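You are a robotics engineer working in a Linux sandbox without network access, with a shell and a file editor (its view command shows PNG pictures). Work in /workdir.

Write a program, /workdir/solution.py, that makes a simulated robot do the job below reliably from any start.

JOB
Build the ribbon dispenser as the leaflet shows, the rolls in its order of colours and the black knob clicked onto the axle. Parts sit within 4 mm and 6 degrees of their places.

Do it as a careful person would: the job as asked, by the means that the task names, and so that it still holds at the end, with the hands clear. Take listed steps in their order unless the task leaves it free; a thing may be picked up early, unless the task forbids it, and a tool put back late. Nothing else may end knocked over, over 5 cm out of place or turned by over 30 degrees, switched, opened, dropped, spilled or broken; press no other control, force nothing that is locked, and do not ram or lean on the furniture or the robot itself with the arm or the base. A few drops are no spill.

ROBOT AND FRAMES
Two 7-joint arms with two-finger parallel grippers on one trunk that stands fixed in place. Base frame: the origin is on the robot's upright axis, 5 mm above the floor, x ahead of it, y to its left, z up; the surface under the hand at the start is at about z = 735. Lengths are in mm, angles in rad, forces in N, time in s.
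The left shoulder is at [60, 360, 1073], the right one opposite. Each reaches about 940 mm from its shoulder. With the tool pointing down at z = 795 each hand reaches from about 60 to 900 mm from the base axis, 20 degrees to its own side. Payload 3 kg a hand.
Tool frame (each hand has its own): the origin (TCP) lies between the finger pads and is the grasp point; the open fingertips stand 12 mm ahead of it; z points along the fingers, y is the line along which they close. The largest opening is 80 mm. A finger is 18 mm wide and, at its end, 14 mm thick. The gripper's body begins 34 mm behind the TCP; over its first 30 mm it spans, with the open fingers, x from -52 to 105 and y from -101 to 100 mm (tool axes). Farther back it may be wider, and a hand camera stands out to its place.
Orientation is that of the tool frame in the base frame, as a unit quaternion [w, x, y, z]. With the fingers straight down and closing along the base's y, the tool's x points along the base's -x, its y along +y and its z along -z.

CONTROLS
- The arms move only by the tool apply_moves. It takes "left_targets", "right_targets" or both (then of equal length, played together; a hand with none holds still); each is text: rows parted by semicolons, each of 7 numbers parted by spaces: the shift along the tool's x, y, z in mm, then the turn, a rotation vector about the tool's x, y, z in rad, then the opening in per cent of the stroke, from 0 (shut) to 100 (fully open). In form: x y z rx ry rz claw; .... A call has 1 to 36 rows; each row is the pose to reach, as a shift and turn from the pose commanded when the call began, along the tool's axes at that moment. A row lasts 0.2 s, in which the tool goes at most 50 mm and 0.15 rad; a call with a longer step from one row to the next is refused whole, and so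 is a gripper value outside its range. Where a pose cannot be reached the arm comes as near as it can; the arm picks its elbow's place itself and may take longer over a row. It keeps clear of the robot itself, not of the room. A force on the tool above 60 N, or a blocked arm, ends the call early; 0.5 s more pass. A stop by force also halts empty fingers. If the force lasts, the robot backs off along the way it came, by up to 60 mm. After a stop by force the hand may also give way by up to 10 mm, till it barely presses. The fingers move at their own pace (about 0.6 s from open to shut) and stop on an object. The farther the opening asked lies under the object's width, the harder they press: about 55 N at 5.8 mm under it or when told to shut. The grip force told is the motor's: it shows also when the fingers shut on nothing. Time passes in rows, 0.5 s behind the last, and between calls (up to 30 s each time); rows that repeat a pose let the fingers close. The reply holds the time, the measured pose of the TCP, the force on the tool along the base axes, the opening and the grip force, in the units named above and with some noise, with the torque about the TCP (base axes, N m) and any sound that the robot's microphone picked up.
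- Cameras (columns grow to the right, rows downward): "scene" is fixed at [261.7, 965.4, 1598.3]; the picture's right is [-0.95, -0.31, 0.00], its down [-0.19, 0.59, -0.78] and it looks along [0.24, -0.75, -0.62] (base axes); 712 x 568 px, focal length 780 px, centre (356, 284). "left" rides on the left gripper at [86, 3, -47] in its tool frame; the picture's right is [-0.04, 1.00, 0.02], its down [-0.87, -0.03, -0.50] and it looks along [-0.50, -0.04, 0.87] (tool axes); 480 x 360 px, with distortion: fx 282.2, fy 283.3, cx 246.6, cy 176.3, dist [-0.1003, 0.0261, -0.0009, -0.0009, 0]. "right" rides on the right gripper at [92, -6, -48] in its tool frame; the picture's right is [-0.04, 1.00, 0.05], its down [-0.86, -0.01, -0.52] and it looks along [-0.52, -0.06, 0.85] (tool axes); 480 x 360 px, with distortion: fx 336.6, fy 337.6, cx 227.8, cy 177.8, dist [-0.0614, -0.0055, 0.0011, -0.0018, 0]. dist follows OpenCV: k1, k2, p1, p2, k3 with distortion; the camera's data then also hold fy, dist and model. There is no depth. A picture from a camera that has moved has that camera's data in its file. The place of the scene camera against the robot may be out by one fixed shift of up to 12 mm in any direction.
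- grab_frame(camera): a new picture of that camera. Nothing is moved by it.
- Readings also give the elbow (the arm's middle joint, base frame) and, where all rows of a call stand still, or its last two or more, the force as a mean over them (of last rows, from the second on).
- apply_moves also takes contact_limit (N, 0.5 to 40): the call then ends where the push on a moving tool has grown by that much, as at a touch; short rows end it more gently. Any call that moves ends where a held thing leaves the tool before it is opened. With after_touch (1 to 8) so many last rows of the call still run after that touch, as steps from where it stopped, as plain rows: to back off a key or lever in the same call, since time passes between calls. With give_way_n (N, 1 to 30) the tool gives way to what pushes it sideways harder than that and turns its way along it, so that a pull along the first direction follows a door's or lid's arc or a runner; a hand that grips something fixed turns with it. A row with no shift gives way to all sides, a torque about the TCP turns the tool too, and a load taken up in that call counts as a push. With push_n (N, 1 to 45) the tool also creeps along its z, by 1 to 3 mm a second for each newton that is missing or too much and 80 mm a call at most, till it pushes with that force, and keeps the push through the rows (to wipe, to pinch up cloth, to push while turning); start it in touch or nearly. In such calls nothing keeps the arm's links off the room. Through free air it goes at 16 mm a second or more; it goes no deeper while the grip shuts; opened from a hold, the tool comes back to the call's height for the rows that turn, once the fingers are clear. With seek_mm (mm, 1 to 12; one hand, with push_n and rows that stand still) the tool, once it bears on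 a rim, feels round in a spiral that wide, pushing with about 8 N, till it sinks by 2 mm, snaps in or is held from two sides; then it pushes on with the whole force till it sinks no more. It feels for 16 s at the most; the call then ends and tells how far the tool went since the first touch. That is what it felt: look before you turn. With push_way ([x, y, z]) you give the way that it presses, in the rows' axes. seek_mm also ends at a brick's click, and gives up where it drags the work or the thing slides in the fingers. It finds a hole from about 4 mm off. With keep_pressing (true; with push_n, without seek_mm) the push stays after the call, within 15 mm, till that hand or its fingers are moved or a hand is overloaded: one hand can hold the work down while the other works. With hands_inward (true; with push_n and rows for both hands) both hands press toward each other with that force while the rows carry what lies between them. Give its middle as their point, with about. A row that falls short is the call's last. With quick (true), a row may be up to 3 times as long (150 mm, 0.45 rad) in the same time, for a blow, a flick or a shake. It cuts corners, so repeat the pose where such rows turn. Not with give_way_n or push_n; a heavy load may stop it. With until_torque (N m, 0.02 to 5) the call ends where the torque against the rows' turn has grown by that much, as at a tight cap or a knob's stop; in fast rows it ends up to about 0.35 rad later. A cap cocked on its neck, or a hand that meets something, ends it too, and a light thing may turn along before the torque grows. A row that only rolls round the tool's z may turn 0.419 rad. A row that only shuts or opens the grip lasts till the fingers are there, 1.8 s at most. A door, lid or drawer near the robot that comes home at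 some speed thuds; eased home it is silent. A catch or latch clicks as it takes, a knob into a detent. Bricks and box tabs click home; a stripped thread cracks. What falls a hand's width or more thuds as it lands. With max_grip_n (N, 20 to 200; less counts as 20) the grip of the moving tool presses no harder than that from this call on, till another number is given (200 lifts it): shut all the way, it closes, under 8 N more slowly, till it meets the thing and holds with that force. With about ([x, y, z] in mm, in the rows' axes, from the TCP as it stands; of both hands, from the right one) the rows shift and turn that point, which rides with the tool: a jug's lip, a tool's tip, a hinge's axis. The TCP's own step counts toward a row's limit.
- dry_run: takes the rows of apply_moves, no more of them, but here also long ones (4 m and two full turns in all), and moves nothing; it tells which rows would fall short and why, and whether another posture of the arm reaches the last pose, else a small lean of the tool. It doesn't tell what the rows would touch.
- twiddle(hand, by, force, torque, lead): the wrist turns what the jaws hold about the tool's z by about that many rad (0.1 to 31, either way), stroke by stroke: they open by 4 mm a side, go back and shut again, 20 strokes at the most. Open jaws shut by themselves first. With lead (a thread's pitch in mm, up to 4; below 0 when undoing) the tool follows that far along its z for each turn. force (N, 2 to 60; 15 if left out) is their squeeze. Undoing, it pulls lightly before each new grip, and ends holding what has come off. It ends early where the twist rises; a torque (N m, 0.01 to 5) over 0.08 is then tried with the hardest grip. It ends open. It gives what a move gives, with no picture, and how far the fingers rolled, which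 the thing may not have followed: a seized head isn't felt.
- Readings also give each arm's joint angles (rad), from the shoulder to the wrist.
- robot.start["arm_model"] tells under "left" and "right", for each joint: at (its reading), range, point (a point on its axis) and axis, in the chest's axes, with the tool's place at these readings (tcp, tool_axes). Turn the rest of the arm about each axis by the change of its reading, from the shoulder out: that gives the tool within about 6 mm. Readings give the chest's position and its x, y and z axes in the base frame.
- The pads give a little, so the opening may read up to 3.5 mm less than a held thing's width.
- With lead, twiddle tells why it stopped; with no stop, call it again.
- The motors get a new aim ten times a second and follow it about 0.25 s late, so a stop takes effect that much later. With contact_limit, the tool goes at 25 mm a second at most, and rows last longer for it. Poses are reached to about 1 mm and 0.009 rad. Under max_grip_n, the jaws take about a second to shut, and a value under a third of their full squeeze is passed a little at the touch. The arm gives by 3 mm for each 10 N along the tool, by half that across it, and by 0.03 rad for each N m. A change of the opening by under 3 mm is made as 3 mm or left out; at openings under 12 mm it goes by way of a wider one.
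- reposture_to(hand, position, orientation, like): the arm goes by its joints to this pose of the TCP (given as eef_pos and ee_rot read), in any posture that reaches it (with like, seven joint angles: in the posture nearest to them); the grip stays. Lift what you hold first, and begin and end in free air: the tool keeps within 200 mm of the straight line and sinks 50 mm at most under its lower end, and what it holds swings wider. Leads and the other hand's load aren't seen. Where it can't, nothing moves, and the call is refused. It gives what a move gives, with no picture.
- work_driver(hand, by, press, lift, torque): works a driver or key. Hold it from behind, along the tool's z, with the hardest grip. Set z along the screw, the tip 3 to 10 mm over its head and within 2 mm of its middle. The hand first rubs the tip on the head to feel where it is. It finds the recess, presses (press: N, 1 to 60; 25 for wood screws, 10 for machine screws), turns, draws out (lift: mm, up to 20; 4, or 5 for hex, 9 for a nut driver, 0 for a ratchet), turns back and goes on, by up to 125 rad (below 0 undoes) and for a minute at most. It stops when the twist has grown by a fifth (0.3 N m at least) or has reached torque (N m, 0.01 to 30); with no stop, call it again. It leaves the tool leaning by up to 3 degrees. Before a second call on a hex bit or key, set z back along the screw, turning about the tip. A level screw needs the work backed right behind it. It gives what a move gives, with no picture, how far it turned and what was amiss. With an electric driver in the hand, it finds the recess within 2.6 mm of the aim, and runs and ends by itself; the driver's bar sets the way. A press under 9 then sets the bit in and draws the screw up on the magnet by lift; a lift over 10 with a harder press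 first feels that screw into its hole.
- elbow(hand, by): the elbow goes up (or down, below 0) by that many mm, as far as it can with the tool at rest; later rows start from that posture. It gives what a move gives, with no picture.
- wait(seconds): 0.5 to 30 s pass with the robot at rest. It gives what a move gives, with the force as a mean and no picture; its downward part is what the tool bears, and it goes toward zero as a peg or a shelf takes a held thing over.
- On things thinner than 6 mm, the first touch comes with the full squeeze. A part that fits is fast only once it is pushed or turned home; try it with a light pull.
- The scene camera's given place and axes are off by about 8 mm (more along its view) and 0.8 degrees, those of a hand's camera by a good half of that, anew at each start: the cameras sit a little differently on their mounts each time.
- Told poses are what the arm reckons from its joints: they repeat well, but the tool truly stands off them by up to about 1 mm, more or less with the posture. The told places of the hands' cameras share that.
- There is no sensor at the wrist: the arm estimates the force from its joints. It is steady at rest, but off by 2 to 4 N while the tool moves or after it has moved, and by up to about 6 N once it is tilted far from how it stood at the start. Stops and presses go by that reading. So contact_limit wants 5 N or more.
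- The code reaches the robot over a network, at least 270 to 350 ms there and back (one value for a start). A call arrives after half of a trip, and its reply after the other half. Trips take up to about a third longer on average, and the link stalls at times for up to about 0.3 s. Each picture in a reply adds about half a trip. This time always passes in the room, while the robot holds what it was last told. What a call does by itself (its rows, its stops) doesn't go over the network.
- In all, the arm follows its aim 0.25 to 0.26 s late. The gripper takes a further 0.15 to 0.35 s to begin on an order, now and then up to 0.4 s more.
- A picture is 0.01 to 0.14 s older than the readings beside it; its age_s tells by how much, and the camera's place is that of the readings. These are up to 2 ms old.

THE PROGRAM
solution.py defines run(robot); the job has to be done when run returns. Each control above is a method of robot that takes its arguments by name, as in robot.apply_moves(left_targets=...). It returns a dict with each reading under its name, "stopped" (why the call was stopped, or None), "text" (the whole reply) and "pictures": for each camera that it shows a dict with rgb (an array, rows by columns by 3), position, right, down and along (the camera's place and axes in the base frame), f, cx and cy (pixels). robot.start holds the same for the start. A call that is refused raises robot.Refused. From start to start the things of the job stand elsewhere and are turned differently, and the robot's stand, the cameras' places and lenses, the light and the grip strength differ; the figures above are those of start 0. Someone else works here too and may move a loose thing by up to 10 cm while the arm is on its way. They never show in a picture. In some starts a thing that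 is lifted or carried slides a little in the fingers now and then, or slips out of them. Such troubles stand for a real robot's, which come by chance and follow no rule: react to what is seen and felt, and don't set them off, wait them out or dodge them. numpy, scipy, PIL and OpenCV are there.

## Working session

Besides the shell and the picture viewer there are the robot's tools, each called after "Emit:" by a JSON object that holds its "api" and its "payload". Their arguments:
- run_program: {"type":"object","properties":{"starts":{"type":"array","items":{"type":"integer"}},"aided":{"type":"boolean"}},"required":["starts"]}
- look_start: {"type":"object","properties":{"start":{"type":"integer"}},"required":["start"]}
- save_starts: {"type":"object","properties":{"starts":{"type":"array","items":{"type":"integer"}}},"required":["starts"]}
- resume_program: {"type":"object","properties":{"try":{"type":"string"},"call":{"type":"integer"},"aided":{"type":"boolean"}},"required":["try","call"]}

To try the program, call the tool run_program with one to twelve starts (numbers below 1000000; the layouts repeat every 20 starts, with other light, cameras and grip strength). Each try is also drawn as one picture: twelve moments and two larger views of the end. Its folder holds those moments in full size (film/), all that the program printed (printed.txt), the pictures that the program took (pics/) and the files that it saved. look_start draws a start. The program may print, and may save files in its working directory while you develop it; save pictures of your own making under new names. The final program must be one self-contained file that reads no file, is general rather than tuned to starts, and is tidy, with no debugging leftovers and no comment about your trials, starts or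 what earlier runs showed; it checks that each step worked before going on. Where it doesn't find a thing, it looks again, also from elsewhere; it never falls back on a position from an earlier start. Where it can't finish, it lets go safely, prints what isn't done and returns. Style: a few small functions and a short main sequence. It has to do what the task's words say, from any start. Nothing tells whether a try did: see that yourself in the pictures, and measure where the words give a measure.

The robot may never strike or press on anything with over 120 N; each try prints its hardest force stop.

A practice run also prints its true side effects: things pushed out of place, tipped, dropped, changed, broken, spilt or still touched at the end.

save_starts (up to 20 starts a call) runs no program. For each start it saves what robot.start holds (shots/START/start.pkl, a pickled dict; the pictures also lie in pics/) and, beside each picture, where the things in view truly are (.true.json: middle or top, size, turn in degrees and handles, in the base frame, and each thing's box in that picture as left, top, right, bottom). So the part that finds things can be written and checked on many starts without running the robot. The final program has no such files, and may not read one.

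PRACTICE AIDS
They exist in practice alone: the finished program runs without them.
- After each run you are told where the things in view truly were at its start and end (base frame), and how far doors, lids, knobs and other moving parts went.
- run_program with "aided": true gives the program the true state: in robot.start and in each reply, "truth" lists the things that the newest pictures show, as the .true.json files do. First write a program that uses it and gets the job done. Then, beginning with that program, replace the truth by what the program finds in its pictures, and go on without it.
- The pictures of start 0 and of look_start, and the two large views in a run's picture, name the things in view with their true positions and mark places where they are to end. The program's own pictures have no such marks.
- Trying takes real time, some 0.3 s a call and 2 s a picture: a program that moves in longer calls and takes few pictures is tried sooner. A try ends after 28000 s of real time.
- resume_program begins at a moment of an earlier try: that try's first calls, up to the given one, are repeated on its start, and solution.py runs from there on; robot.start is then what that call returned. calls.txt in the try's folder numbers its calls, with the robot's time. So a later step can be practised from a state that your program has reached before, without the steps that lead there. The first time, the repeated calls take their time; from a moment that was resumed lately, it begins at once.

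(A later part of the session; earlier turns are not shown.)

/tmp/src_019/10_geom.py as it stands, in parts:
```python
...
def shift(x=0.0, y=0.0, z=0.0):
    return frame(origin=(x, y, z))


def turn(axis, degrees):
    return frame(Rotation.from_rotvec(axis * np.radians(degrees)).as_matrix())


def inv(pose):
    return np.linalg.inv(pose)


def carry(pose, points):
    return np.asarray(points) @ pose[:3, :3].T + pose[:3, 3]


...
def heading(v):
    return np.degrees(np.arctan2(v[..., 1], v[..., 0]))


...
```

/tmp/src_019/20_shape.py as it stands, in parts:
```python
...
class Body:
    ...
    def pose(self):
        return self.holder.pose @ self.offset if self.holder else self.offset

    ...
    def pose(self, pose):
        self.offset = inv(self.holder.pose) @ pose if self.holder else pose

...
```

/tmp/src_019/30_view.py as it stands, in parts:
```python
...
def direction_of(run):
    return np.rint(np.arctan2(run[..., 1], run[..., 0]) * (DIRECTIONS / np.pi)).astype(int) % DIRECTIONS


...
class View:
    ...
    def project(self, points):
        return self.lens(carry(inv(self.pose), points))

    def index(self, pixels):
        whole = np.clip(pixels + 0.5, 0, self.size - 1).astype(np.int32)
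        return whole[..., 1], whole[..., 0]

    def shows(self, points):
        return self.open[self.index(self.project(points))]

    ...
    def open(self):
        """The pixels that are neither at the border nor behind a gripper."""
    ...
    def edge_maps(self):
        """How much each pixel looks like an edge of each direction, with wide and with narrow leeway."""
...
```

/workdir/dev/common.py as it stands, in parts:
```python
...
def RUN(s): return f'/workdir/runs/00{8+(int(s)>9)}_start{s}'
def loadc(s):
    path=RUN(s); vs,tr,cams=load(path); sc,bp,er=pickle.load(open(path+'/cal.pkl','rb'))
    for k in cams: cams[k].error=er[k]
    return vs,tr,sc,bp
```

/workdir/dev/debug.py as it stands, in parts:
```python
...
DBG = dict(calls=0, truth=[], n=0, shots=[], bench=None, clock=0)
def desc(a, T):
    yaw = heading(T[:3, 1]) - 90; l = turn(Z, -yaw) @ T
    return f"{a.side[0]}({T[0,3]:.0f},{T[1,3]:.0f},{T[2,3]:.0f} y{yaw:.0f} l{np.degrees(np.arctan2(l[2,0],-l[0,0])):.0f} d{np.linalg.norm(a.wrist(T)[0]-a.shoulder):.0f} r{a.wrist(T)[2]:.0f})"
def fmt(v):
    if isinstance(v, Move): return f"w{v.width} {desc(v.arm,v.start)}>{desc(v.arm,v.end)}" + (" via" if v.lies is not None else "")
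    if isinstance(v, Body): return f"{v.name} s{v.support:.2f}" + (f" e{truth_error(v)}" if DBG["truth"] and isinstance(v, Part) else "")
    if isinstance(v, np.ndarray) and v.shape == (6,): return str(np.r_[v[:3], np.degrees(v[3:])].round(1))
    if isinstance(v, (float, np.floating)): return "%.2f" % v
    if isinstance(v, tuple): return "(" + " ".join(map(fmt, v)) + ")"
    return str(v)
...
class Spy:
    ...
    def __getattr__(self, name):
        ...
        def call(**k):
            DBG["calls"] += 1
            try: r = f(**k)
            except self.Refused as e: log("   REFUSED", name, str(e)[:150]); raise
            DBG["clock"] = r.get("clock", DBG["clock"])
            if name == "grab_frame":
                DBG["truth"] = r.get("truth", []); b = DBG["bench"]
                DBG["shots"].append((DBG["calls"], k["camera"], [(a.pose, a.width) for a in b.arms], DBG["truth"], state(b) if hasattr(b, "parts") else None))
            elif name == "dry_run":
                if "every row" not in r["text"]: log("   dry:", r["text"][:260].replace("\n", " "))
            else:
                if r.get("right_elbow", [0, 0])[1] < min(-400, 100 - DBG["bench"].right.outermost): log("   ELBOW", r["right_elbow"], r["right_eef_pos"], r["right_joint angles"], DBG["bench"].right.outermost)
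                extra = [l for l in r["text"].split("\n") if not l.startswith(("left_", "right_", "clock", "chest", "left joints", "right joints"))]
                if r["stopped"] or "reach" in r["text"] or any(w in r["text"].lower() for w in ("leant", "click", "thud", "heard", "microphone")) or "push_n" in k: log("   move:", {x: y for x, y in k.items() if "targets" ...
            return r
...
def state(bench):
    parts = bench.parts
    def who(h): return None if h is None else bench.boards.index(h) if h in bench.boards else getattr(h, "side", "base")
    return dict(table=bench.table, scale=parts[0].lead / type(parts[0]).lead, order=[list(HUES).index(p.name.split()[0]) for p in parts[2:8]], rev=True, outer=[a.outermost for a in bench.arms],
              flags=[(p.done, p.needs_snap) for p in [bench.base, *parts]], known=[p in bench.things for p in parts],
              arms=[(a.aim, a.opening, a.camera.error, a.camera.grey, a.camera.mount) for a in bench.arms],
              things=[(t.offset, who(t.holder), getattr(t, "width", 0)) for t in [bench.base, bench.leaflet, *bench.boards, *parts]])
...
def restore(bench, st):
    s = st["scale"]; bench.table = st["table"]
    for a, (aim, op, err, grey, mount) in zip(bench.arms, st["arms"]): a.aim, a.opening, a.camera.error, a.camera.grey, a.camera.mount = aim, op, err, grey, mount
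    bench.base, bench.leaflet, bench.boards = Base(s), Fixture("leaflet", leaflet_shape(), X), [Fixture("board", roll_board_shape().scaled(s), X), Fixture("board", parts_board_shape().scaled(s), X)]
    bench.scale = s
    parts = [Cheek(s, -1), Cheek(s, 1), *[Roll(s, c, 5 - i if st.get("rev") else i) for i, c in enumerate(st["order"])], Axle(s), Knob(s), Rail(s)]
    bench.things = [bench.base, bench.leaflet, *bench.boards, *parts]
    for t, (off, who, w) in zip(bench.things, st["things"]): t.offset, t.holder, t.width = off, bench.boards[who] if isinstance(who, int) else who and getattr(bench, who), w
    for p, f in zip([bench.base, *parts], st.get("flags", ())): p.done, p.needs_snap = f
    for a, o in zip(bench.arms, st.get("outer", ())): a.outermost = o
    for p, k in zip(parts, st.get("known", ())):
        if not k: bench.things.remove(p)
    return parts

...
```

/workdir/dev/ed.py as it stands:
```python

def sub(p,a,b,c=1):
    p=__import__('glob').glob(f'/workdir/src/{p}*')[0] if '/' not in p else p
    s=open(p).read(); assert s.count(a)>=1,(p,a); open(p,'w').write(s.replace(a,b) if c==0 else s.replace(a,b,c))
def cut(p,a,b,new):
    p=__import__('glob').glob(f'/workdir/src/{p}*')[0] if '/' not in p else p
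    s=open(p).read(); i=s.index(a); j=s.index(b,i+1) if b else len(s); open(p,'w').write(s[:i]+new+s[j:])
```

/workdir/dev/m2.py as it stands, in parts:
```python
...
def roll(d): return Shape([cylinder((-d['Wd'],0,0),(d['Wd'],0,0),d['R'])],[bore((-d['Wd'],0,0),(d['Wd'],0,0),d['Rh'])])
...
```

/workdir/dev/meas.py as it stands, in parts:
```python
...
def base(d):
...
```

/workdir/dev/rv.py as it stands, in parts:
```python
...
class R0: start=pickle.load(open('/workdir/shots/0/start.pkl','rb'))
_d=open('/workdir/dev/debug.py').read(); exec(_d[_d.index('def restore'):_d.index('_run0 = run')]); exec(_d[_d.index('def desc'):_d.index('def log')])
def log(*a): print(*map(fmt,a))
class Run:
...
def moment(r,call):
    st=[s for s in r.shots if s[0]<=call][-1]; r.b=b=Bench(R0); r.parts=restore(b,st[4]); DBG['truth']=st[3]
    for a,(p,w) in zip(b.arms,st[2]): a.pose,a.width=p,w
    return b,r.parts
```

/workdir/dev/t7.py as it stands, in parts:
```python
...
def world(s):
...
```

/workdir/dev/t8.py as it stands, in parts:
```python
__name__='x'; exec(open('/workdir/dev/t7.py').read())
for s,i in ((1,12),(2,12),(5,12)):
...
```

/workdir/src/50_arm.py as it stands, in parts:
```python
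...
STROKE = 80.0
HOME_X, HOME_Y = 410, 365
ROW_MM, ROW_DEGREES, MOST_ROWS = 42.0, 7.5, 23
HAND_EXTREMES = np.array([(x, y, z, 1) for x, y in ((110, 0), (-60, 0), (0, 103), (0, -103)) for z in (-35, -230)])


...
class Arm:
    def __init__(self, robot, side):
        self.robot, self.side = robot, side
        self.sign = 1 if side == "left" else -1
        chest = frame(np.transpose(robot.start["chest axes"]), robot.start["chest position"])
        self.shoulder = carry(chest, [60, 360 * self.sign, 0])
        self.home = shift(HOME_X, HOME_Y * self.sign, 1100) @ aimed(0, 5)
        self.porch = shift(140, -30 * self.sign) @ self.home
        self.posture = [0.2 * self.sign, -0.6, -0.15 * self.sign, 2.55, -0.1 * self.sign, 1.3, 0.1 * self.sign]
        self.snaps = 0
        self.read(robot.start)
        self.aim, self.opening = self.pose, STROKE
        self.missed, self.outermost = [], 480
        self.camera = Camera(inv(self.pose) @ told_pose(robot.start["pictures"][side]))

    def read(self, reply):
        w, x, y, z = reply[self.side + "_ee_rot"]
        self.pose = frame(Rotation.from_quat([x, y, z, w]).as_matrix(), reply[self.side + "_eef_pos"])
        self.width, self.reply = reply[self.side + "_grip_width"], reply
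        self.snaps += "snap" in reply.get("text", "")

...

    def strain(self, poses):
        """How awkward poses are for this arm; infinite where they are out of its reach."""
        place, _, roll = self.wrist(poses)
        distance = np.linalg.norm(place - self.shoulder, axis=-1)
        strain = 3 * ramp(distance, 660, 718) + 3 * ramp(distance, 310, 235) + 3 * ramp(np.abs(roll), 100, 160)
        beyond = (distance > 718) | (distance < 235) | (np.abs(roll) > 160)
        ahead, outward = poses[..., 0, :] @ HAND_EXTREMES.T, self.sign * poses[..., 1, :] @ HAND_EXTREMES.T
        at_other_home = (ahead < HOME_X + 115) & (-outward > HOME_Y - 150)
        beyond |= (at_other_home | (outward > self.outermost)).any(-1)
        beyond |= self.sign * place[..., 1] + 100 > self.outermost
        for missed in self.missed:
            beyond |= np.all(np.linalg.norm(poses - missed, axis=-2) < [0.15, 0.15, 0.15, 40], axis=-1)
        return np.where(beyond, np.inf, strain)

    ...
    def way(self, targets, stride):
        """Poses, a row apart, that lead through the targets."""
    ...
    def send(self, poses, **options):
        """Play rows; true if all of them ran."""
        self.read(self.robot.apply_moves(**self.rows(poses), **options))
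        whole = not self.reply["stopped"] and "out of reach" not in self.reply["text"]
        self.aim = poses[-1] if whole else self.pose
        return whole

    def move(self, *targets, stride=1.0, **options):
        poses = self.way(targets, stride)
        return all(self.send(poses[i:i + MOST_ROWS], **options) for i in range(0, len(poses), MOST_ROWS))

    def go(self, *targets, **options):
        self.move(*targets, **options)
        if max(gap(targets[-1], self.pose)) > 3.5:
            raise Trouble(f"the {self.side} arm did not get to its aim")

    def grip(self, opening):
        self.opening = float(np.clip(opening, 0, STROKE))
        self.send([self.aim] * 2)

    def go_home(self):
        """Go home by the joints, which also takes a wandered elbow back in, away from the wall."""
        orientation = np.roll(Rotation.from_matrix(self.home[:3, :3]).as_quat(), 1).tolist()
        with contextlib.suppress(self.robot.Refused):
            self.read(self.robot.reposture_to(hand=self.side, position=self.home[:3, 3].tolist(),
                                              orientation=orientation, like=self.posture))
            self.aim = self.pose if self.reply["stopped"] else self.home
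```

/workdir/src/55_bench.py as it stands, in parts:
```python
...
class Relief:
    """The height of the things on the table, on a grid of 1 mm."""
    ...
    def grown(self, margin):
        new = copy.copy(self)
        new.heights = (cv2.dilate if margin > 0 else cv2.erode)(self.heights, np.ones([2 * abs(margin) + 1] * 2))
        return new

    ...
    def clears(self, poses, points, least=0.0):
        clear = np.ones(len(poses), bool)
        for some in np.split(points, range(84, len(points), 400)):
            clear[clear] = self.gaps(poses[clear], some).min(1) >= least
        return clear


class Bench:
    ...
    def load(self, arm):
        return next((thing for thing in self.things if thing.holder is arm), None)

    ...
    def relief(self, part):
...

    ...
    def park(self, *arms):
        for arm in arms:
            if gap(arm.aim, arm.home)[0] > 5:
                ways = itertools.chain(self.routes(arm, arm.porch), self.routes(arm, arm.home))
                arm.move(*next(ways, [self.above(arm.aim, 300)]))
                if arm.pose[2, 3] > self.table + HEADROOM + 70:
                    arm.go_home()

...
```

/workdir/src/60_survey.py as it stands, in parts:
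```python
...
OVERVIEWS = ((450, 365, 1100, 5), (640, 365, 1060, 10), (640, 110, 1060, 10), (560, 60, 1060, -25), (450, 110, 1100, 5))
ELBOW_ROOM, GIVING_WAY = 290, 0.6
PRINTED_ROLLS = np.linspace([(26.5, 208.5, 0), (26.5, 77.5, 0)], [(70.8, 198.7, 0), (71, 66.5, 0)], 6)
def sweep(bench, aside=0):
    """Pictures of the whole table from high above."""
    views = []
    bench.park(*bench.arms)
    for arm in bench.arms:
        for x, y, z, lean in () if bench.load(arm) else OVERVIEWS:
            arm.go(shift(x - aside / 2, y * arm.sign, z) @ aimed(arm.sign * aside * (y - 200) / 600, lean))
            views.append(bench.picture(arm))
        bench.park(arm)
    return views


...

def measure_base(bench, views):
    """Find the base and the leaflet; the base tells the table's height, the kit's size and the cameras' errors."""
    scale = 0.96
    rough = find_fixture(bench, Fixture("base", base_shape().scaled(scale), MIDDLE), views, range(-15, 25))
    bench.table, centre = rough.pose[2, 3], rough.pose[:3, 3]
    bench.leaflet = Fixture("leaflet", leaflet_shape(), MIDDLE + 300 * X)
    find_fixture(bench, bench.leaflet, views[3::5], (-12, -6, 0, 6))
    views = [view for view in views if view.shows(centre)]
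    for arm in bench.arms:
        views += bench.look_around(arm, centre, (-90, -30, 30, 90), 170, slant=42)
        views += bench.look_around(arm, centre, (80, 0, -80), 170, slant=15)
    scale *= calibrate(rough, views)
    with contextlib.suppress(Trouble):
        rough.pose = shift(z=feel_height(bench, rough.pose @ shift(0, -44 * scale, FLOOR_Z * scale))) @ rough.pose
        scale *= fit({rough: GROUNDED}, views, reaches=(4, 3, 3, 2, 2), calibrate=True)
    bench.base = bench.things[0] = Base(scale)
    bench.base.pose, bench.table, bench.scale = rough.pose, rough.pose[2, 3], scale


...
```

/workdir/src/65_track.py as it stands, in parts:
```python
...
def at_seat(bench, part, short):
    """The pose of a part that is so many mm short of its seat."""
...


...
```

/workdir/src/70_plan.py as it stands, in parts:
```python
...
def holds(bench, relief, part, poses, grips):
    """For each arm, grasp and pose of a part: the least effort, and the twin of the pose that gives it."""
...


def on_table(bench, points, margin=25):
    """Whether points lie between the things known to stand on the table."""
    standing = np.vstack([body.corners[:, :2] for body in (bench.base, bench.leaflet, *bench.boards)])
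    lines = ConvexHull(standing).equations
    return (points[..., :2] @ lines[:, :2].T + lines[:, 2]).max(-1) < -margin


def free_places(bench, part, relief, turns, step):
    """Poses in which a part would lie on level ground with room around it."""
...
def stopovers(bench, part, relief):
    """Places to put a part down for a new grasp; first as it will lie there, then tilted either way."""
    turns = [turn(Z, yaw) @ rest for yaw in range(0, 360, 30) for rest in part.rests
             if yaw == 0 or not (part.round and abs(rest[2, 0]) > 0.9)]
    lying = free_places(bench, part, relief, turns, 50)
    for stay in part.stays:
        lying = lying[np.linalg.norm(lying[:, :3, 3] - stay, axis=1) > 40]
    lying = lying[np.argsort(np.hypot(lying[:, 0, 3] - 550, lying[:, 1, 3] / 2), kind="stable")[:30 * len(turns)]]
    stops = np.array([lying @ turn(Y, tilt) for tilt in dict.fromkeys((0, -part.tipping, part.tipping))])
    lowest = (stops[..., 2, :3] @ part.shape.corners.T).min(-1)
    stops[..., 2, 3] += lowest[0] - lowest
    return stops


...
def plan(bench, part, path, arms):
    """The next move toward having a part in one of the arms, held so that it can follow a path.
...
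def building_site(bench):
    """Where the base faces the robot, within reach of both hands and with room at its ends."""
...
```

```bash
cd /workdir; cp -r src /tmp/src_021; cat > /tmp/e.py <<'E'
exec(open('/workdir/dev/ed.py').read())
sub('50','''ROW_MM, ROW_DEGREES, MOST_ROWS = 42.0, 7.5, 23
''','''ROW_MM, ROW_DEGREES, MOST_ROWS = 42.0, 7.5, 23
JOINT_BULGE = 120
''')
sub('50','''        self.posture = [0.2 * self.sign, -0.6, -0.15 * self.sign, 2.55, -0.1 * self.sign, 1.3, 0.1 * self.sign]
        self.snaps = 0
        self.read(robot.start)
        self.aim, self.opening = self.pose, STROKE
        self.missed, self.outermost = [], 480
''','''        self.posture = [-0.25 * self.sign, -0.6, 0.22 * self.sign, 2.55, 0.12 * self.sign, 1.3, -0.12 * self.sign]
        self.wall, self.missed, self.snaps = shift(y=620 * self.sign), [], 0
        self.read(robot.start)
        self.aim, self.opening = self.pose, STROKE
''')
sub('50','''        self.width, self.reply = reply[self.side + "_grip_width"], reply
''','''        self.width, self.elbow, self.reply = reply[self.side + "_grip_width"], reply[self.side + "_elbow"], reply
''')
sub('50','''    def strain(self, poses):''','''    def room(self, points):
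        """How far points are from the wall on this arm's side."""
        return -self.sign * carry(inv(self.wall), points)[..., 1]

    def strain(self, poses):''')
sub('50','''        ahead, outward = poses[..., 0, :] @ HAND_EXTREMES.T, self.sign * poses[..., 1, :] @ HAND_EXTREMES.T
        at_other_home = (ahead < HOME_X + 115) & (-outward > HOME_Y - 150)
        beyond |= (at_other_home | (outward > self.outermost)).any(-1)
        beyond |= self.sign * place[..., 1] + 100 > self.outermost
''','''        extremes = np.swapaxes(poses[..., :3, :] @ HAND_EXTREMES.T, -1, -2)
        at_other_home = (extremes[..., 0] < HOME_X + 115) & (self.sign * extremes[..., 1] < 150 - HOME_Y)
        beyond |= (at_other_home | (self.room(extremes) < 15)).any(-1) | (self.room(place) < JOINT_BULGE + 20)
''')
cut('50','''    def move(self''','''    def go(self''','''    def move(self, *targets, stride=1.0, **options):
        """Go through the targets, keeping an eye on the elbow; true if nothing stopped the arm."""
        poses = self.way(targets, stride)
        while poses:
            if stride == 1 and not options and self.room(self.elbow) < JOINT_BULGE + 40:
                self.tuck_in()
            count = int(np.clip((self.room(self.elbow) - JOINT_BULGE) / (14 * stride), 2, MOST_ROWS))
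            if not self.send(poses[:count], **options):
                return False
            del poses[:count]
        return True

''')
s=open('/workdir/src/50_arm.py').read(); i=s.index('    def go_home')
s=s[:i]+'''    def reposture(self, pose, joints):
        """Go to a pose by the joints, in the posture nearest to the given one."""
        orientation = np.roll(Rotation.from_matrix(pose[:3, :3]).as_quat(), 1).tolist()
        with contextlib.suppress(self.robot.Refused):
            self.read(self.robot.reposture_to(hand=self.side, position=pose[:3, 3].tolist(),
                                              orientation=orientation, like=joints))
            self.aim = self.pose if self.reply["stopped"] else pose

    def tuck_in(self):
        """Swing an elbow that has wandered outward back in, with the tool at rest."""
        first, second, third, *others = map(float, self.reply[self.side + "_joint angles"])
        swing = min(max(third, -0.45), 0.45)
        if abs(swing) > 0.1:
            self.reposture(self.aim, [first + swing, second, third - swing, *others])


'''
open('/workdir/src/50_arm.py','w').write(s)
sub('55','arm.go_home()','arm.reposture(arm.home, arm.posture)')
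sub('60','ELBOW_ROOM, GIVING_WAY = 290, 0.6','GIVING_WAY = 0.6')
sub('60','''    for arm in bench.arms:
        arm.outermost = max(arm.outermost, *[arm.sign * board.pose[1, 3] + ELBOW_ROOM for board in bench.boards])
''','''    find_walls(bench, views)
''')
sub('60','''    views = [view for view in views if view.shows(centre)]
    for arm''','''    find_walls(bench, views)
    views = [view for view in views if view.shows(centre)]
    for arm''')
sub('60','''def measure_base(''','''def find_walls(bench, views):
    """Find the table's edge on each side, well beyond the things on it; a wall is taken to stand there."""
    corners = np.vstack([thing.corners for thing in bench.things if thing is not bench.leaflet])
    for arm in bench.arms:
        lines = [shift(700, y * arm.sign, bench.table) @ turn(Z, angle)
                 for y in range(1000, 480, -3) for angle in np.linspace(-12, 12, 49)]
        lines = [line for line in lines if (arm.sign * carry(inv(line), corners)[:, 1]).max() < -140] or lines[:1]
        points, sums = np.array([carry(line, np.c_[-200:301:10] * X) for line in lines]), np.zeros((2, len(lines)))
        for view in views:
            pixels = view.project(points)
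            at = view.index(pixels)
            edge = view.edge_maps[1][(direction_of(np.gradient(pixels, axis=1)), *at)]
            sums += (edge * view.open[at]).sum(1), view.open[at].sum(1)
        arm.wall = lines[np.argmax(np.maximum(sums[0] / (sums[1] + 15), 0.4))]
        log("wall", arm.wall[1, 3], heading(arm.wall[:, 0]), (sums[0] / (sums[1] + 15)).max())


def measure_base(''')
d=open('/workdir/dev/debug.py').read()
a=d.index('                if r.get("right_elbow"'); b=d.index('\n',a)
d=d[:a]+'''                if DBG["bench"].right.room(r.get("right_elbow", [0, 0, 0])) < 160: log("   ELBOW", name, DBG["bench"].right.room(r["right_elbow"]), r["right_elbow"], r["right_eef_pos"], r["right_joint angles"][:3])'''+d[b:]
d=d.replace('outer=[a.outermost for a in bench.arms]','walls=[a.wall for a in bench.arms]').replace('st.get("outer", ())): a.outermost = o','st.get("walls", ())): a.wall = o')
open('/workdir/dev/debug.py','w').write(d)
E
python3 /tmp/e.py; dev/mk.sh; cat > /tmp/w3.py <<'E'
exec(open('/workdir/dev/rv.py').read())
for name in sys.argv[1:]:
    r=Run(name); b=r.b; vs=r.views(0,40)[:10]; t=time.time(); out=[]
    log=lambda *a: out.append(' '.join(map(fmt,a[1:])))
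    find_walls(b,vs); b.things=[b.base]; find_walls(b,vs); print(name,' | '.join(out),round(time.time()-t,1))
E
python3 /tmp/w3.py 021_start{1,10,11,12,19,5} 019_start{2,8,9} 018_start{0,3,4,6,7,14}; grep -n outermost dev/*.py | cut -c1-200
```

```text
1946 lines
021_start1 802.00 4.50 0.79 | -739.00 4.00 0.73 | 802.00 4.50 0.79 | -739.00 4.00 0.73 5.1
021_start10 799.00 -4.50 0.61 | -742.00 -4.50 0.61 | 799.00 -4.50 0.61 | -742.00 -4.50 0.61 4.7
021_start11 733.00 -2.00 0.71 | -802.00 -2.00 0.45 | 733.00 -2.00 0.71 | -553.00 -2.00 0.46 5.0
021_start12 1000.00 -12.00 0.36 | -649.00 -4.00 0.74 | 1000.00 -12.00 0.36 | -649.00 -4.00 0.74 5.1
021_start19 1000.00 -12.00 0.38 | -538.00 5.00 0.66 | 553.00 1.00 0.45 | -538.00 5.00 0.66 5.0
021_start5 1000.00 -12.00 0.33 | -577.00 3.00 0.77 | 1000.00 -12.00 0.33 | -577.00 3.00 0.77 5.0
019_start2 1000.00 -12.00 0.38 | -586.00 2.00 0.76 | 532.00 12.00 0.41 | -586.00 2.00 0.76 5.0
019_start8 1000.00 -12.00 0.35 | -592.00 3.00 0.82 | 1000.00 -12.00 0.35 | -592.00 3.00 0.82 5.0
019_start9 820.00 -4.50 0.60 | -724.00 -5.00 0.76 | 820.00 -4.50 0.60 | -724.00 -5.00 0.76 4.9
018_start0 841.00 -1.50 0.56 | -691.00 -2.50 0.79 | 841.00 -1.50 0.56 | -691.00 -2.50 0.79 5.1
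018_start3 838.00 2.00 0.60 | -697.00 2.00 0.65 | 838.00 2.00 0.60 | -697.00 2.00 0.65 4.9
018_start4 778.00 -1.50 0.71 | -757.00 -1.50 0.50 | 778.00 -1.50 0.71 | -757.00 -1.50 0.50 5.0
018_start6 862.00 -3.00 0.52 | -673.00 -3.00 0.80 | 862.00 -3.00 0.52 | -673.00 -3.00 0.80 5.3
018_start7 775.00 2.00 0.51 | -748.00 -2.50 0.45 | 775.00 2.00 0.51 | -748.00 -2.50 0.45 4.9
018_start14 778.00 1.50 0.74 | -757.00 1.50 0.56 | 778.00 1.50 0.74 | -757.00 1.50 0.56 5.0
dev/t7.py:16:    for a in b.arms: a.outermost=max(a.outermost,*[a.sign*k.pose[1,3]+ELBOW_ROOM for k in b.boards])
```

```bash
cd /workdir; sed -i 's/^JOINT_BULGE = 120/JOINT_BULGE = 125/; s/JOINT_BULGE + 20/JOINT_BULGE + 15/' src/50_arm.py; cat dev/t7.py; dev/lr.sh 021_start19 435 456 200; grep "plan axle" runs/019_start19/log.txt | head -3; ls runs/021_start19 | grep -i "f45"
```

```text
exec(open('/workdir/dev/common.py').read())
class R: start=pickle.load(open('/workdir/shots/0/start.pkl','rb'))
def world(s):
    sc=pickle.load(open(RUN(s)+'/cal.pkl','rb'))[0]; ps=pickle.load(open(RUN(s)+'/things.pkl','rb'))
    b=Bench(R); b.things=[Base(sc),Body(roll_board_shape().scaled(sc)),Body(parts_board_shape().scaled(sc))]+[Roll(sc,k,k) for k in range(6)]+[Cheek(sc,-1),Cheek(sc,1),Knob(sc),Rail(sc),Axle(sc),Body(leaflet_shape())]
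    tr=pickle.load(open(RUN(s)+'/shots.pkl','rb'))[1]
    for t,p in zip(b.things,ps+[pickle.load(open(RUN(s)+'/leaf.pkl','rb'))]):
        t.pose=p
        if isinstance(t,(Roll,Knob,Cheek)):
            u=min((u for u in tr if t.name.split()[-1] in u['name']),key=lambda u:np.linalg.norm(p[:3,3]-u['centre'])); tr.remove(u)
            t.pose=shift(*u['centre'])@shift(z=-5.5*sc*isinstance(t,Cheek))@turn(Z,heading(p[:3,0]) if isinstance(t,Roll) else u['yaw'])@t.rests[0]
    b.base,b.boards,b.leaflet=b.things[0],b.things[1:3],b.things[-1]; b.table=ps[0][2,3]
    for k in b.boards: k.pose[2,3]=b.table
    for t in b.things:
        if isinstance(t,Part): t.settle(b.relief(t))
    for a in b.arms: a.outermost=max(a.outermost,*[a.sign*k.pose[1,3]+ELBOW_ROOM for k in b.boards])
    return b
def desc(a,T):
    yaw=heading(T[:3,1])-90; l=turn(Z,-yaw)@T
    return f"{a.side[0]}(y{yaw:.0f} l{np.degrees(np.arctan2(l[2,0],-l[0,0])):.0f} d{np.linalg.norm(a.wrist(T)[0]-a.shoulder):.0f} r{a.wrist(T)[2]:.0f})"
if __name__=='__main__':
  for s in sys.argv[1:]:
    b=world(s); t0=time.time(); site=building_site(b); out=f"{s}: site {site[:2,3]} {heading(site[:3,0]):.0f} {time.time()-t0:.0f}s"
    T=b.things
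    for p in [T[0],T[9],T[10],*T[3:9][::-1],T[13],T[11],T[12]]:
        short=15 if p is T[13] else 2 if p is T[11] else 0
        path=[site] if p is T[0] else [site@shift(*(-p.way_in*k))@p.seat for k in np.linspace(p.lead,short,8)]
        arms=[b.right] if p is T[13] else [b.left] if p is T[11] else b.arms
        o=f"\n   {p.name}"; t0=time.time(); n=0
        try:
          for n in range(4):
            a,tool,end,w,_,lie=plan(b,p,path,arms); o+=f" w{w}{inv(_)[:3:2,3].round()} {desc(a,tool)}>{desc(a,end)}"
            if lie is None: break
            p.pose=lie; o+=f"@{lie[:2,3]}{lie[2,0]:.0f}"
        except Trouble as e: o+=' !!!!!!'; n=9
        if n: out+=o+f" {time.time()-t0:.0f}s"
        p.pose=site@p.seat
        if p is T[13]:
            st=np.array([shift(p.shape.corners[:,0].max())@aimed(180,l)@shift(9,0,-10) for l in (-35,-30,-25,-20)])
            out+='\n   backing '+str(effort(b.right,b.relief(p),(np.array([at_seat(b,p,k) for k in (25,-1)])@st[:,None])[:,:,None],0).max((1,2)))
    print(out,flush=True)
[442 937s]    follow base s0.84 e[-0.4 -0.3  0.1] 0.74 [0.1 0.1 0.  0.  0.  0. ]
[442 937s] check blue roll s0.24 e[-0.3 -0.7 -0.6] 0.84 [0.2 0.1 0.2 0.  0.  0. ] [0.95, 0.84, 0.84, 0.77, 0.37, 0.36, 0.16]
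[445 946s] checkpoint
[454 958s]    follow board s0.94 0.83 [-0.3 -0.2 -0.  -0.   0.  -0.1]
[454 958s] find axle s0.76 e[-0.7 -0.6 -0.1] True 25 0.55 [ 788.3 -155.6  761.9] [ 0.39  0.92 -0.  ]
[454 958s] TROUBLE no way was found to take the axle
[427 917s] plan axle w8 r(781,-173,768 y-113 l20 d630 r-158)>r(804,41,762 y-150 l20 d706 r137) via
[455 990s] plan axle w8 l(804,41,761 y-150 l22 d693 r-66)>l(686,209,764 y30 l20 d619 r81) via
[479 1040s] plan axle w21 r(589,155,761 y30 l-23 d599 r-66)>r(653,-58,784 y80 l-25 d544 r27)
f454_find_axle.jpg
```

```bash
cd /workdir; cat > /tmp/b.py <<'E'
exec(open('/workdir/dev/rv.py').read())
r=Run('021_start19'); b,P=moment(r,455); p=P[8]
b.right.wall=shift(700,-538,0)@turn(Z,5); b.left.wall=shift(700,1000,0)
print(p.pose, p.holder)
rel=b.relief(p)
im=np.uint8(np.clip((Relief(b.things,b.table).heights-b.table)*3+40,0,255))[::-1,::-1][250:1000,300:1500]
st=stopovers(b,p,rel); print(st.shape)
im=cv2.cvtColor(im,cv2.COLOR_GRAY2BGR)
px=lambda q:(int(599-q[1]),int(1099-q[0]))
for s in st[0]: cv2.line(im,px(carry(s,[-20,0,0])),px(carry(s,[20,0,0])),(0,255,0))
g=np.mgrid[400:1100:10,-600:600:10,0:1].reshape(3,-1).T
for q in g[on_table(b,g,0)]: cv2.circle(im,px(q),1,(0,0,255))
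cv2.imwrite('/tmp/o.png',im)
path=[at_seat(b,p,off) for off in np.linspace(p.lead,15,11)]
c,_=holds(b,rel,p,np.array([p.pose,*path]),p.grasps)
for k,(g,w,_) in enumerate(p.grasps):
    if np.isfinite(c[:,k,0]).any() or np.isfinite(c[1,k,1:].max()): print(w,desc(b.right,g)[:26],c[:,k,0],c[1,k,1:].max().round(1))
print(fmt(plan(b,p,path,[b.right])))
E
python3 /tmp/b.py 2>&1 | tail -40
```

```text
[[   0.39   -0.92    0.    790.4 ]
 [   0.92    0.39    0.01 -155.19]
 [  -0.01    0.      1.    763.65]
 [   0.      0.      0.      1.  ]] None
(1, 62, 4, 4)
21 r(92,0,6 y0 l-0 d903 r-130 [inf inf] 8.0
21 r(92,0,6 y0 l15 d905 r-116 [inf inf] 5.6
21 r(92,0,6 y0 l25 d911 r-108 [inf inf] 5.5
21 r(92,0,6 y0 l40 d932 r-101 [inf inf] 5.8
21 r(92,0,6 y-180 l-25 d911 r [inf inf] 3.6
21 r(92,0,6 y-180 l-12 d904 r [inf inf] 3.2
8 r(9,0,3 y0 l-20 d911 r-161 [ inf 1.31] inf
8 r(9,0,3 y0 l-0 d906 r-143) [inf 2.3] inf
8 r(-19,0,3 y0 l-20 d913 r-1 [ inf 2.41] inf
8 r(-19,0,3 y0 l-0 d907 r-14 [inf 2.5] inf
8 r(-19,0,3 y0 l20 d913 r-12 [ inf 5.26] inf
8 r(-19,0,3 y-180 l20 d913 r [ inf 5.35] inf
8 r(9,0,6 y0 l-20 d908 r-161 [ inf 4.11] inf
8 r(9,0,6 y0 l-0 d903 r-143) [ inf 5.08] inf
8 r(-19,0,6 y0 l-20 d910 r-1 [ inf 5.21] inf
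8 r(-19,0,6 y0 l-0 d905 r-14 [ inf 5.28] inf
8 r(-19,0,6 y0 l20 d911 r-12 [ inf 8.05] inf
8 r(-19,0,6 y-180 l20 d910 r [ inf 8.15] inf
8 r(9,0,8 y0 l-20 d907 r-161 [ inf 6.91] inf
8 r(9,0,8 y0 l-0 d901 r-143) [ inf 7.87] inf
8 r(-19,0,8 y0 l-20 d908 r-1 [ inf 8.01] inf
8 r(-19,0,8 y0 l-0 d903 r-14 [ inf 8.06] inf
8 r(-19,0,8 y0 l20 d909 r-12 [  inf 10.83] inf
8 r(-19,0,8 y-180 l20 d908 r [  inf 10.95] inf
Traceback (most recent call last):
  File "/tmp/b.py", line 18, in <module>
    print(fmt(plan(b,p,path,[b.right])))
              ~~~~^^^^^^^^^^^^^^^^^^^^
  File "/workdir/src/70_plan.py", line 84, in plan
    choice = cheapest(costs[..., 0] + onward, part)
  File "/workdir/src/70_plan.py", line 97, in cheapest
    raise NoWay(f"no way was found to take the {part.name}")
NoWay: no way was found to take the axle
```

View /tmp/o.png

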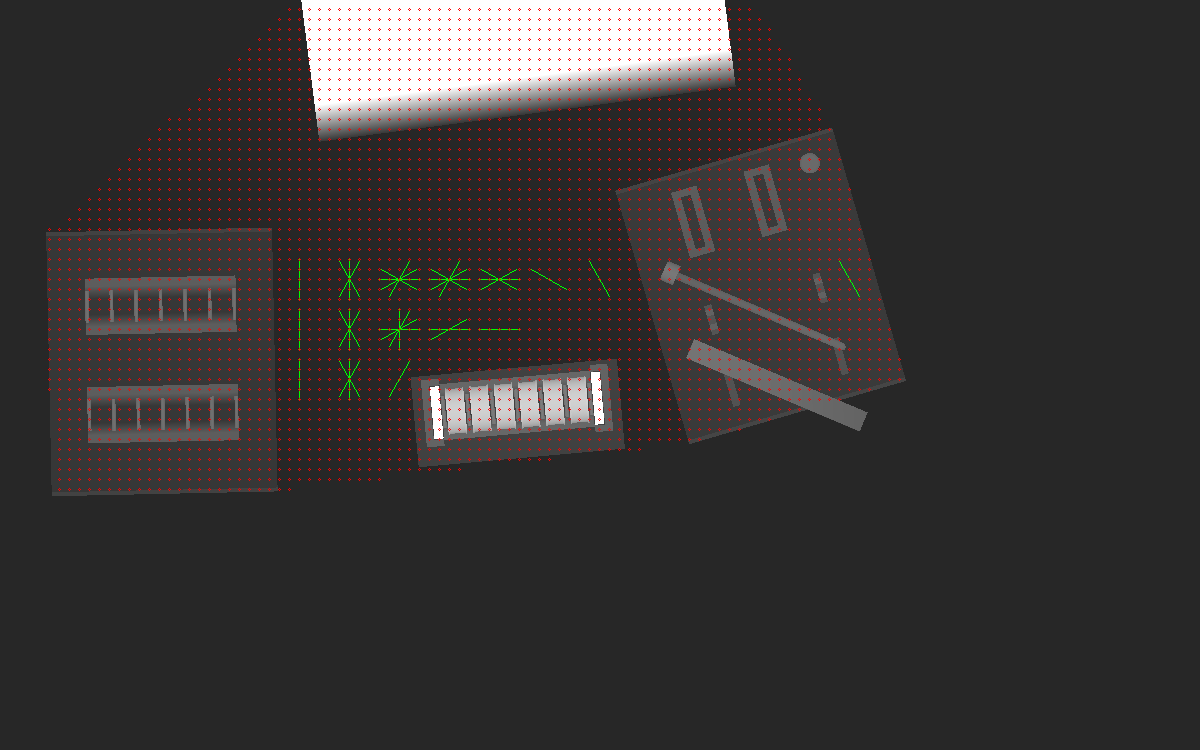

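```bash
cd /workdir; cat > /tmp/e.py <<'E'
exec(open('/workdir/dev/ed.py').read())
sub('70','''    """Whether points lie between the things known to stand on the table."""
    standing = np.vstack([body.corners[:, :2] for body in (bench.base, bench.leaflet, *bench.boards)])
    lines = ConvexHull(standing).equations
''','''    """Whether points lie between the things known to stand on the table and the edges that were seen beside them."""
    known = [body.corners for body in (bench.base, bench.leaflet, *bench.boards)]
    for arm, board in zip(bench.arms, bench.boards):
        if abs(arm.wall[1, 3]) < FAR_OFF:
            known.append(carry(arm.wall, carry(inv(arm.wall), board.corners) * X))
    lines = ConvexHull(np.vstack(known)[:, :2]).equations
''')
sub('60','for y in range(1000, 480, -3)','for y in range(FAR_OFF, 480, -3)')
sub('60','GIVING_WAY = 0.6','FAR_OFF, GIVING_WAY = 1000, 0.6')
sub('70','''    lying = free_places(bench, part, relief, turns, 50)
''','''    lying = free_places(bench, part, relief, turns, 50)
    if len(lying) < 15 * len(turns):
        lying = free_places(bench, part, relief, turns, 25)
''')
s=open('/workdir/dev/t7.py').read()
s=s.replace("    for a in b.arms: a.outermost=max(a.outermost,*[a.sign*k.pose[1,3]+ELBOW_ROOM for k in b.boards])\n","""    f=RUN(s)+'/walls.pkl'
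    if not os.path.exists(f):
        vs=loadc(s)[0]; find_walls(b,[v for side in ('left','right') for v in [u for u in vs if u.side==side][:5]]); pickle.dump([a.wall for a in b.arms],open(f,'wb'))
    b.left.wall,b.right.wall=pickle.load(open(f,'rb'))
""").replace("def world","log=lambda *a:0\ndef world").replace('out=f"{s}: site','out=f"{s}: walls {b.left.wall[1,3]:.0f} {b.right.wall[1,3]:.0f} site')
s=s.replace("out+='\\n   backing '","out+=' backing '")
open('/workdir/dev/t7.py','w').write(s)
E
python3 /tmp/e.py; python3 /tmp/b.py | tail -1; cat dev/par.sh; (dev/par.sh dev/t7.py $(seq 0 19) > /tmp/t7.txt 2>&1 &) ; sleep 400; cut -c1-250 /tmp/t7.txt
```

```text
w8 r(794,-147,766 y67 l1 d685 r5)>r(787,-395,759 y-210 l-0 d648 r108) via
#!/bin/bash
# par.sh script paths... : run in two halves
s=$1; shift; a=("$@"); n=$(( (${#a[@]}+1)/2 ))
python3 $s "${a[@]:0:n}" > /workdir/dev/o1.txt 2>&1 & python3 $s "${a[@]:n}" > /workdir/dev/o2.txt 2>&1; wait; cat /workdir/dev/o1.txt /workdir/dev/o2.txt
0: walls 844 -691 site [610. -30.] -105 2s backing [ inf 1.74 1.51 1.33]
   knob w20[-7.  4.] r(y26 l-25 d396 r-2)>r(y-210 l48 d491 r30)@[520.   0.]0 w20[-4.  5.] l(y-30 l-25 d448 r58)>l(y-105 l-25 d558 r-52) 4s
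1: walls 802 -739 site [600. -20.] -90 1s
   axle w8[9. 3.] r(y90 l-1 d505 r47)>r(y30 l-0 d527 r-16)@[ 670. -350.]0 w21[92.  6.] r(y30 l-12 d430 r-4)>r(y-270 l-12 d496 r31) 2s backing [ inf 0.74 0.51 0.33]
   knob w21[-7.  4.] r(y-234 l-25 d508 r83)>r(y-180 l48 d477 r49)@[520.  50.]0 w21[-4.  5.] l(y0 l-25 d432 r97)>l(y-90 l-25 d503 r-38) 3s
2: walls 751 -598 site [600.  90.] -90 1s backing [1.   0.74 0.51 0.33]
   knob w21[-7. -0.] r(y-108 l48 d641 r-129)>r(y-30 l-25 d502 r-109)@[ 670. -200.]0 w21[-4.  5.] l(y-30 l-25 d676 r64)>l(y-90 l-25 d470 r-48) 3s
   rail !!!!!! 2s
3: walls 838 -697 site [610.  10.] -130 1s
   axle w8[41.  3.] r(y-68 l2 d518 r-123)>r(y30 l-0 d608 r-6)@[ 770. -450.]0 w22[100.   4.] r(y30 l-25 d519 r16)>r(y50 l-25 d417 r-14) 2s backing [2.   1.74 1.51 1.33]
   knob w22[-8. -0.] r(y42 l-25 d583 r17)>r(y-180 l48 d513 r47)@[520. 100.]0 w22[-4.  3.] l(y0 l-25 d405 r91)>l(y-130 l-25 d627 r-76) 3s
4: walls 781 -757 site [670. -60.] -90 1s backing [ inf 0.74 0.51 0.33]
   knob w20[-7.  4.] r(y-259 l48 d642 r33)>r(y0 l-25 d578 r-65)@[ 770. -200.]0 w20[-4.  3.] r(y0 l-0 d644 r-58)>r(y30 l-0 d712 r-42)@[770.   0.]0 w20[-4.  5.] l(y-150 l25 d678 r-59)>l(y-270 l25 d578 r143) 5s
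5: walls 1000 -577 site [580. 130.] -80 2s backing [1.   0.74 0.51 0.33]
   knob w21[-7. -0.] r(y89 l-25 d584 r47)>r(y-240 l48 d572 r24)@[ 670. -150.]0 w21[-4.  5.] l(y-60 l-25 d649 r14)>l(y-80 l-25 d418 r-42) 4s
6: walls 862 -673 site [600.   0.] -90 2s backing [1.   0.74 0.51 0.33]
   knob w21[-7. -0.] r(y-114 l48 d532 r-119)>r(y0 l-25 d458 r-102)@[520.   0.]0 w21[-4.  5.] l(y0 l-25 d460 r102)>l(y-90 l-25 d495 r-40) 3s
7: walls 790 -748 site [640.  10.] -85 1s backing [1.   0.74 0.51 0.33]
   knob w20[-7. -0.] r(y-270 l-25 d651 r67)>r(y-240 l48 d526 r29)@[ 670. -250.]0 w20[-4.  5.] l(y-60 l-25 d713 r22)>l(y-85 l-25 d514 r-37) 3s
8: walls 937 -592 site [620.  50.] -75 1s
   axle w8[10.  6.] r(y-39 l2 d565 r-98)>r(y30 l-0 d499 r-13)@[ 645. -375.]0 w21[94.  4.] r(y30 l-25 d387 r11)>r(y-255 l-25 d571 r52) 2s backing [1.   0.74 0.51 0.33]
   knob w21[-7. -0.] r(y-58 l48 d582 r-96)>r(y0 l-25 d523 r-109)@[520. 100.]0 w21[-4.  5.] l(y0 l-25 d399 r91)>l(y-75 l-25 d456 r-29) 3s
9: walls 820 -724 site [610.  10.] -90 1s backing [1.   0.74 0.51 0.33]
   knob w22[-7. -0.] r(y-66 l48 d659 r-93)>r(y-180 l-25 d718 r110)@[670.   0.]0 w22[-4.  5.] l(y-180 l-25 d715 r-110)>l(y-90 l-25 d500 r-42) 3s
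10: walls 802 -751 site [630. -60.] -105 1s backing [ inf 0.74 0.51 0.33]
   knob w21[-7. -0.] r(y-219 l48 d586 r49)>r(y-30 l-25 d707 r-124)@[770.  50.]0 w21[-4.  5.] l(y-30 l-25 d628 r35)>l(y-105 l-25 d586 r-51) 3s
11: walls 733 -802 site [670. -90.] -110 1s backing [2.   1.74 1.51 1.33]
   knob w21[-7. -0.] r(y18 l-25 d648 r-1)>r(y-180 l48 d569 r53)@[620. 100.]0 w21[-4.  5.] l(y0 l-25 d478 r84)>l(y-110 l-25 d648 r-54) 3s
12: walls 1000 -649 site [610. -10.] -90 1s backing [4.   0.74 0.51 0.33]
   knob w21[-7.  4.] r(y26 l-25 d570 r-28)>r(y-210 l48 d492 r30)@[520.   0.]0 w21[-4.  5.] l(y-30 l-25 d449 r58)>l(y-90 l-25 d508 r-39) 3s
13: walls 889 -643 site [610.  30.] -85 1s backing [ inf 0.74 0.51 0.33]
   knob w20[-7. -0.] r(y-262 l-25 d660 r71)>r(y60 l48 d649 r-12)@[ 620. -200.]0 w20[-4.  5.] l(y-120 l-25 d698 r-48)>l(y-85 l-25 d480 r-38) 3s
14: walls 778 -769 site [700. -20.] -105 1s backing [1.   0.74 0.51 0.33]
   knob w22[-7. -0.] r(y-1 l-25 d690 r-27)>r(y-210 l48 d475 r51)@[ 670. -250.]0 w22[-4.  5.] l(y-30 l-25 d713 r68)>l(y-105 l-25 d637 r-55) 3s
15: walls 844 -691 site [590.  20.] -85 2s backing [1.   0.74 0.51 0.33]
   knob w21[-7.  4.] r(y-269 l-25 d555 r71)>r(y-180 l48 d479 r44)@[470. 100.]0 w21[-4.  5.] l(y0 l-25 d360 r96)>l(y-85 l-25 d463 r-36) 3s
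16: walls 718 -1000 site [ 530. -130.] -115 2s backing [2.   1.74 1.51 1.33]
   knob w21[-7.  4.] r(y-242 l48 d581 r36)>r(y90 l-25 d619 r31)@[670.  50.]0 w21[-4.  5.] l(y-90 l25 d655 r-6)>l(y65 l25 d561 r129) 3s
17: walls 829 -709 site [590. -20.] -115 2s backing [2.   1.74 1.51 1.33]
   knob w21[-7.  0.] r(y-265 l48 d521 r24)>r(y0 l-25 d493 r-106)@[520.  50.]0 w21[-4.  5.] l(y0 l-25 d431 r97)>l(y-115 l-25 d568 r-61) 3s
18: walls 757 -778 site [660. -60.] -90 1s backing [1.   0.74 0.51 0.33]
   knob w22[-7.  0.] r(y-95 l48 d690 r-112)>r(y0 l-25 d592 r-102)@[620. 100.]0 w22[-4.  5.] l(y0 l-25 d483 r84)>l(y-90 l-25 d569 r-37) 3s
19: walls 1000 -538 site [690.  50.] -85 1s
   axle !!!!!! 1s backing [ inf  inf 0.51 0.33]
   knob w21[-7. -0.] r(y-166 l38 d718 r145)>r(y-210 l38 d512 r81)@[ 720. -400.]-1 w21[-7.  0.] r(y75 l48 d643 r12)>r(y60 l-25 d710 r-22)@[670. 250.]0 w21[-4.  5.] l(y60 l-25 d524 r136)>l(y-85 l-25 d550 r-41) 4s
```

```bash
cd /workdir; cat > /tmp/b2.py <<'E'
__name__='x'
exec(open('/workdir/dev/t7.py').read())
b=world(sys.argv[1]); T=b.things; base=b.base; relief=b.relief(base)
sites = free_places(b, base, relief, [turn(Z, yaw) for yaw in range(-130, -49, 5)], 10)
lanes = np.float32([(x, y, 20) for x in range(-170, 350, 6) for y in range(-45, 46, 9)])
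ok=relief.clears(sites,lanes); print(len(sites),ok.sum())
cost = np.abs(heading(sites[:, :3, 0]) + 90) / 15 
for arm in b.arms:
    far_end = sites[:, :3, 3] + 60 * arm.sign * sites[:, :3, 0]
    cost += (np.maximum(np.linalg.norm((far_end - arm.shoulder)[:, :2], axis=1) - 700, 0) / 50) ** 2
cost += np.abs(sites[:, 0, 3] - 610) / 70 + ~relief.grown(35).clears(sites, base.points, -1)
for m in (ok,~ok):
    for i in np.argsort(cost+100*~m)[:3]: print(ok[i],sites[i,:2,3],heading(sites[i,:,0]).round(),cost[i].round(1))
site=building_site(b); base.pose=site
for p in T[3:11]: p.pose=site@p.seat
p=T[13]; rel=b.relief(p)
path=[at_seat(b,p,off) for off in np.linspace(p.lead,15,11)]
c,_=holds(b,rel,p,np.array([p.pose,*path]),p.grasps)
for k,(g,w,_) in enumerate(p.grasps):
    if w>15 and g[2,3]>5: print(w,desc(b.right,g)[:20],c[1,k,1:].round(0))
print(T[12].corners[:,2].max()-b.table,T[12].corners[:,2].min()-b.table, p.seat[2,3])
E
python3 /tmp/b2.py 19
```

```text
3242 866
True [730.  60.] -110.0 12.4
True [720. 100.] -110.0 12.5
True [720. 110.] -105.0 12.5
False [690.  50.] -85.0 5.6
False [690.  80.] -85.0 5.6
False [690.  60.] -85.0 5.9
21 r(y0 l-12 d905 r-142 [ 5.  5.  5.  5.  6. inf inf inf inf inf inf]
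21 r(y0 l-0 d903 r-130) [4. 4. 4. 4. 4. 6. 6. 6. 6. 5. 8.]
21 r(y0 l15 d905 r-116) [4. 4. 4. 4. 4. 4. 4. 4. 4. 4. 5.]
21 r(y0 l25 d911 r-108) [4. 4. 4. 4. 4. 4. 5. 5. 4. 4. 5.]
21 r(y0 l40 d932 r-101) [4. 4. 4. 4. 4. 4. 4. 5. 5. 5. 6.]
21 r(y-180 l-25 d911 r7 [3. 3. 3. 3. 3. 3. 4. 4. 3. 3. 4.]
21 r(y-180 l-12 d904 r6 [2. 2. 2. 2. 2. 2. 2. 2. 2. 2. 3.]
21 r(y-180 l-0 d903 r50 [ 2.  2.  2.  2.  2.  2.  2.  2.  3. inf inf]
21 r(y-180 l15 d906 r35 [ 2.  2.  2.  2.  2.  2.  2.  3. inf inf inf]
21 r(y-180 l25 d911 r27 [ 3.  3.  3.  3.  3.  3.  4. inf inf inf inf]
26.642814118103843 8.283382651742613 34.07662382113953
```

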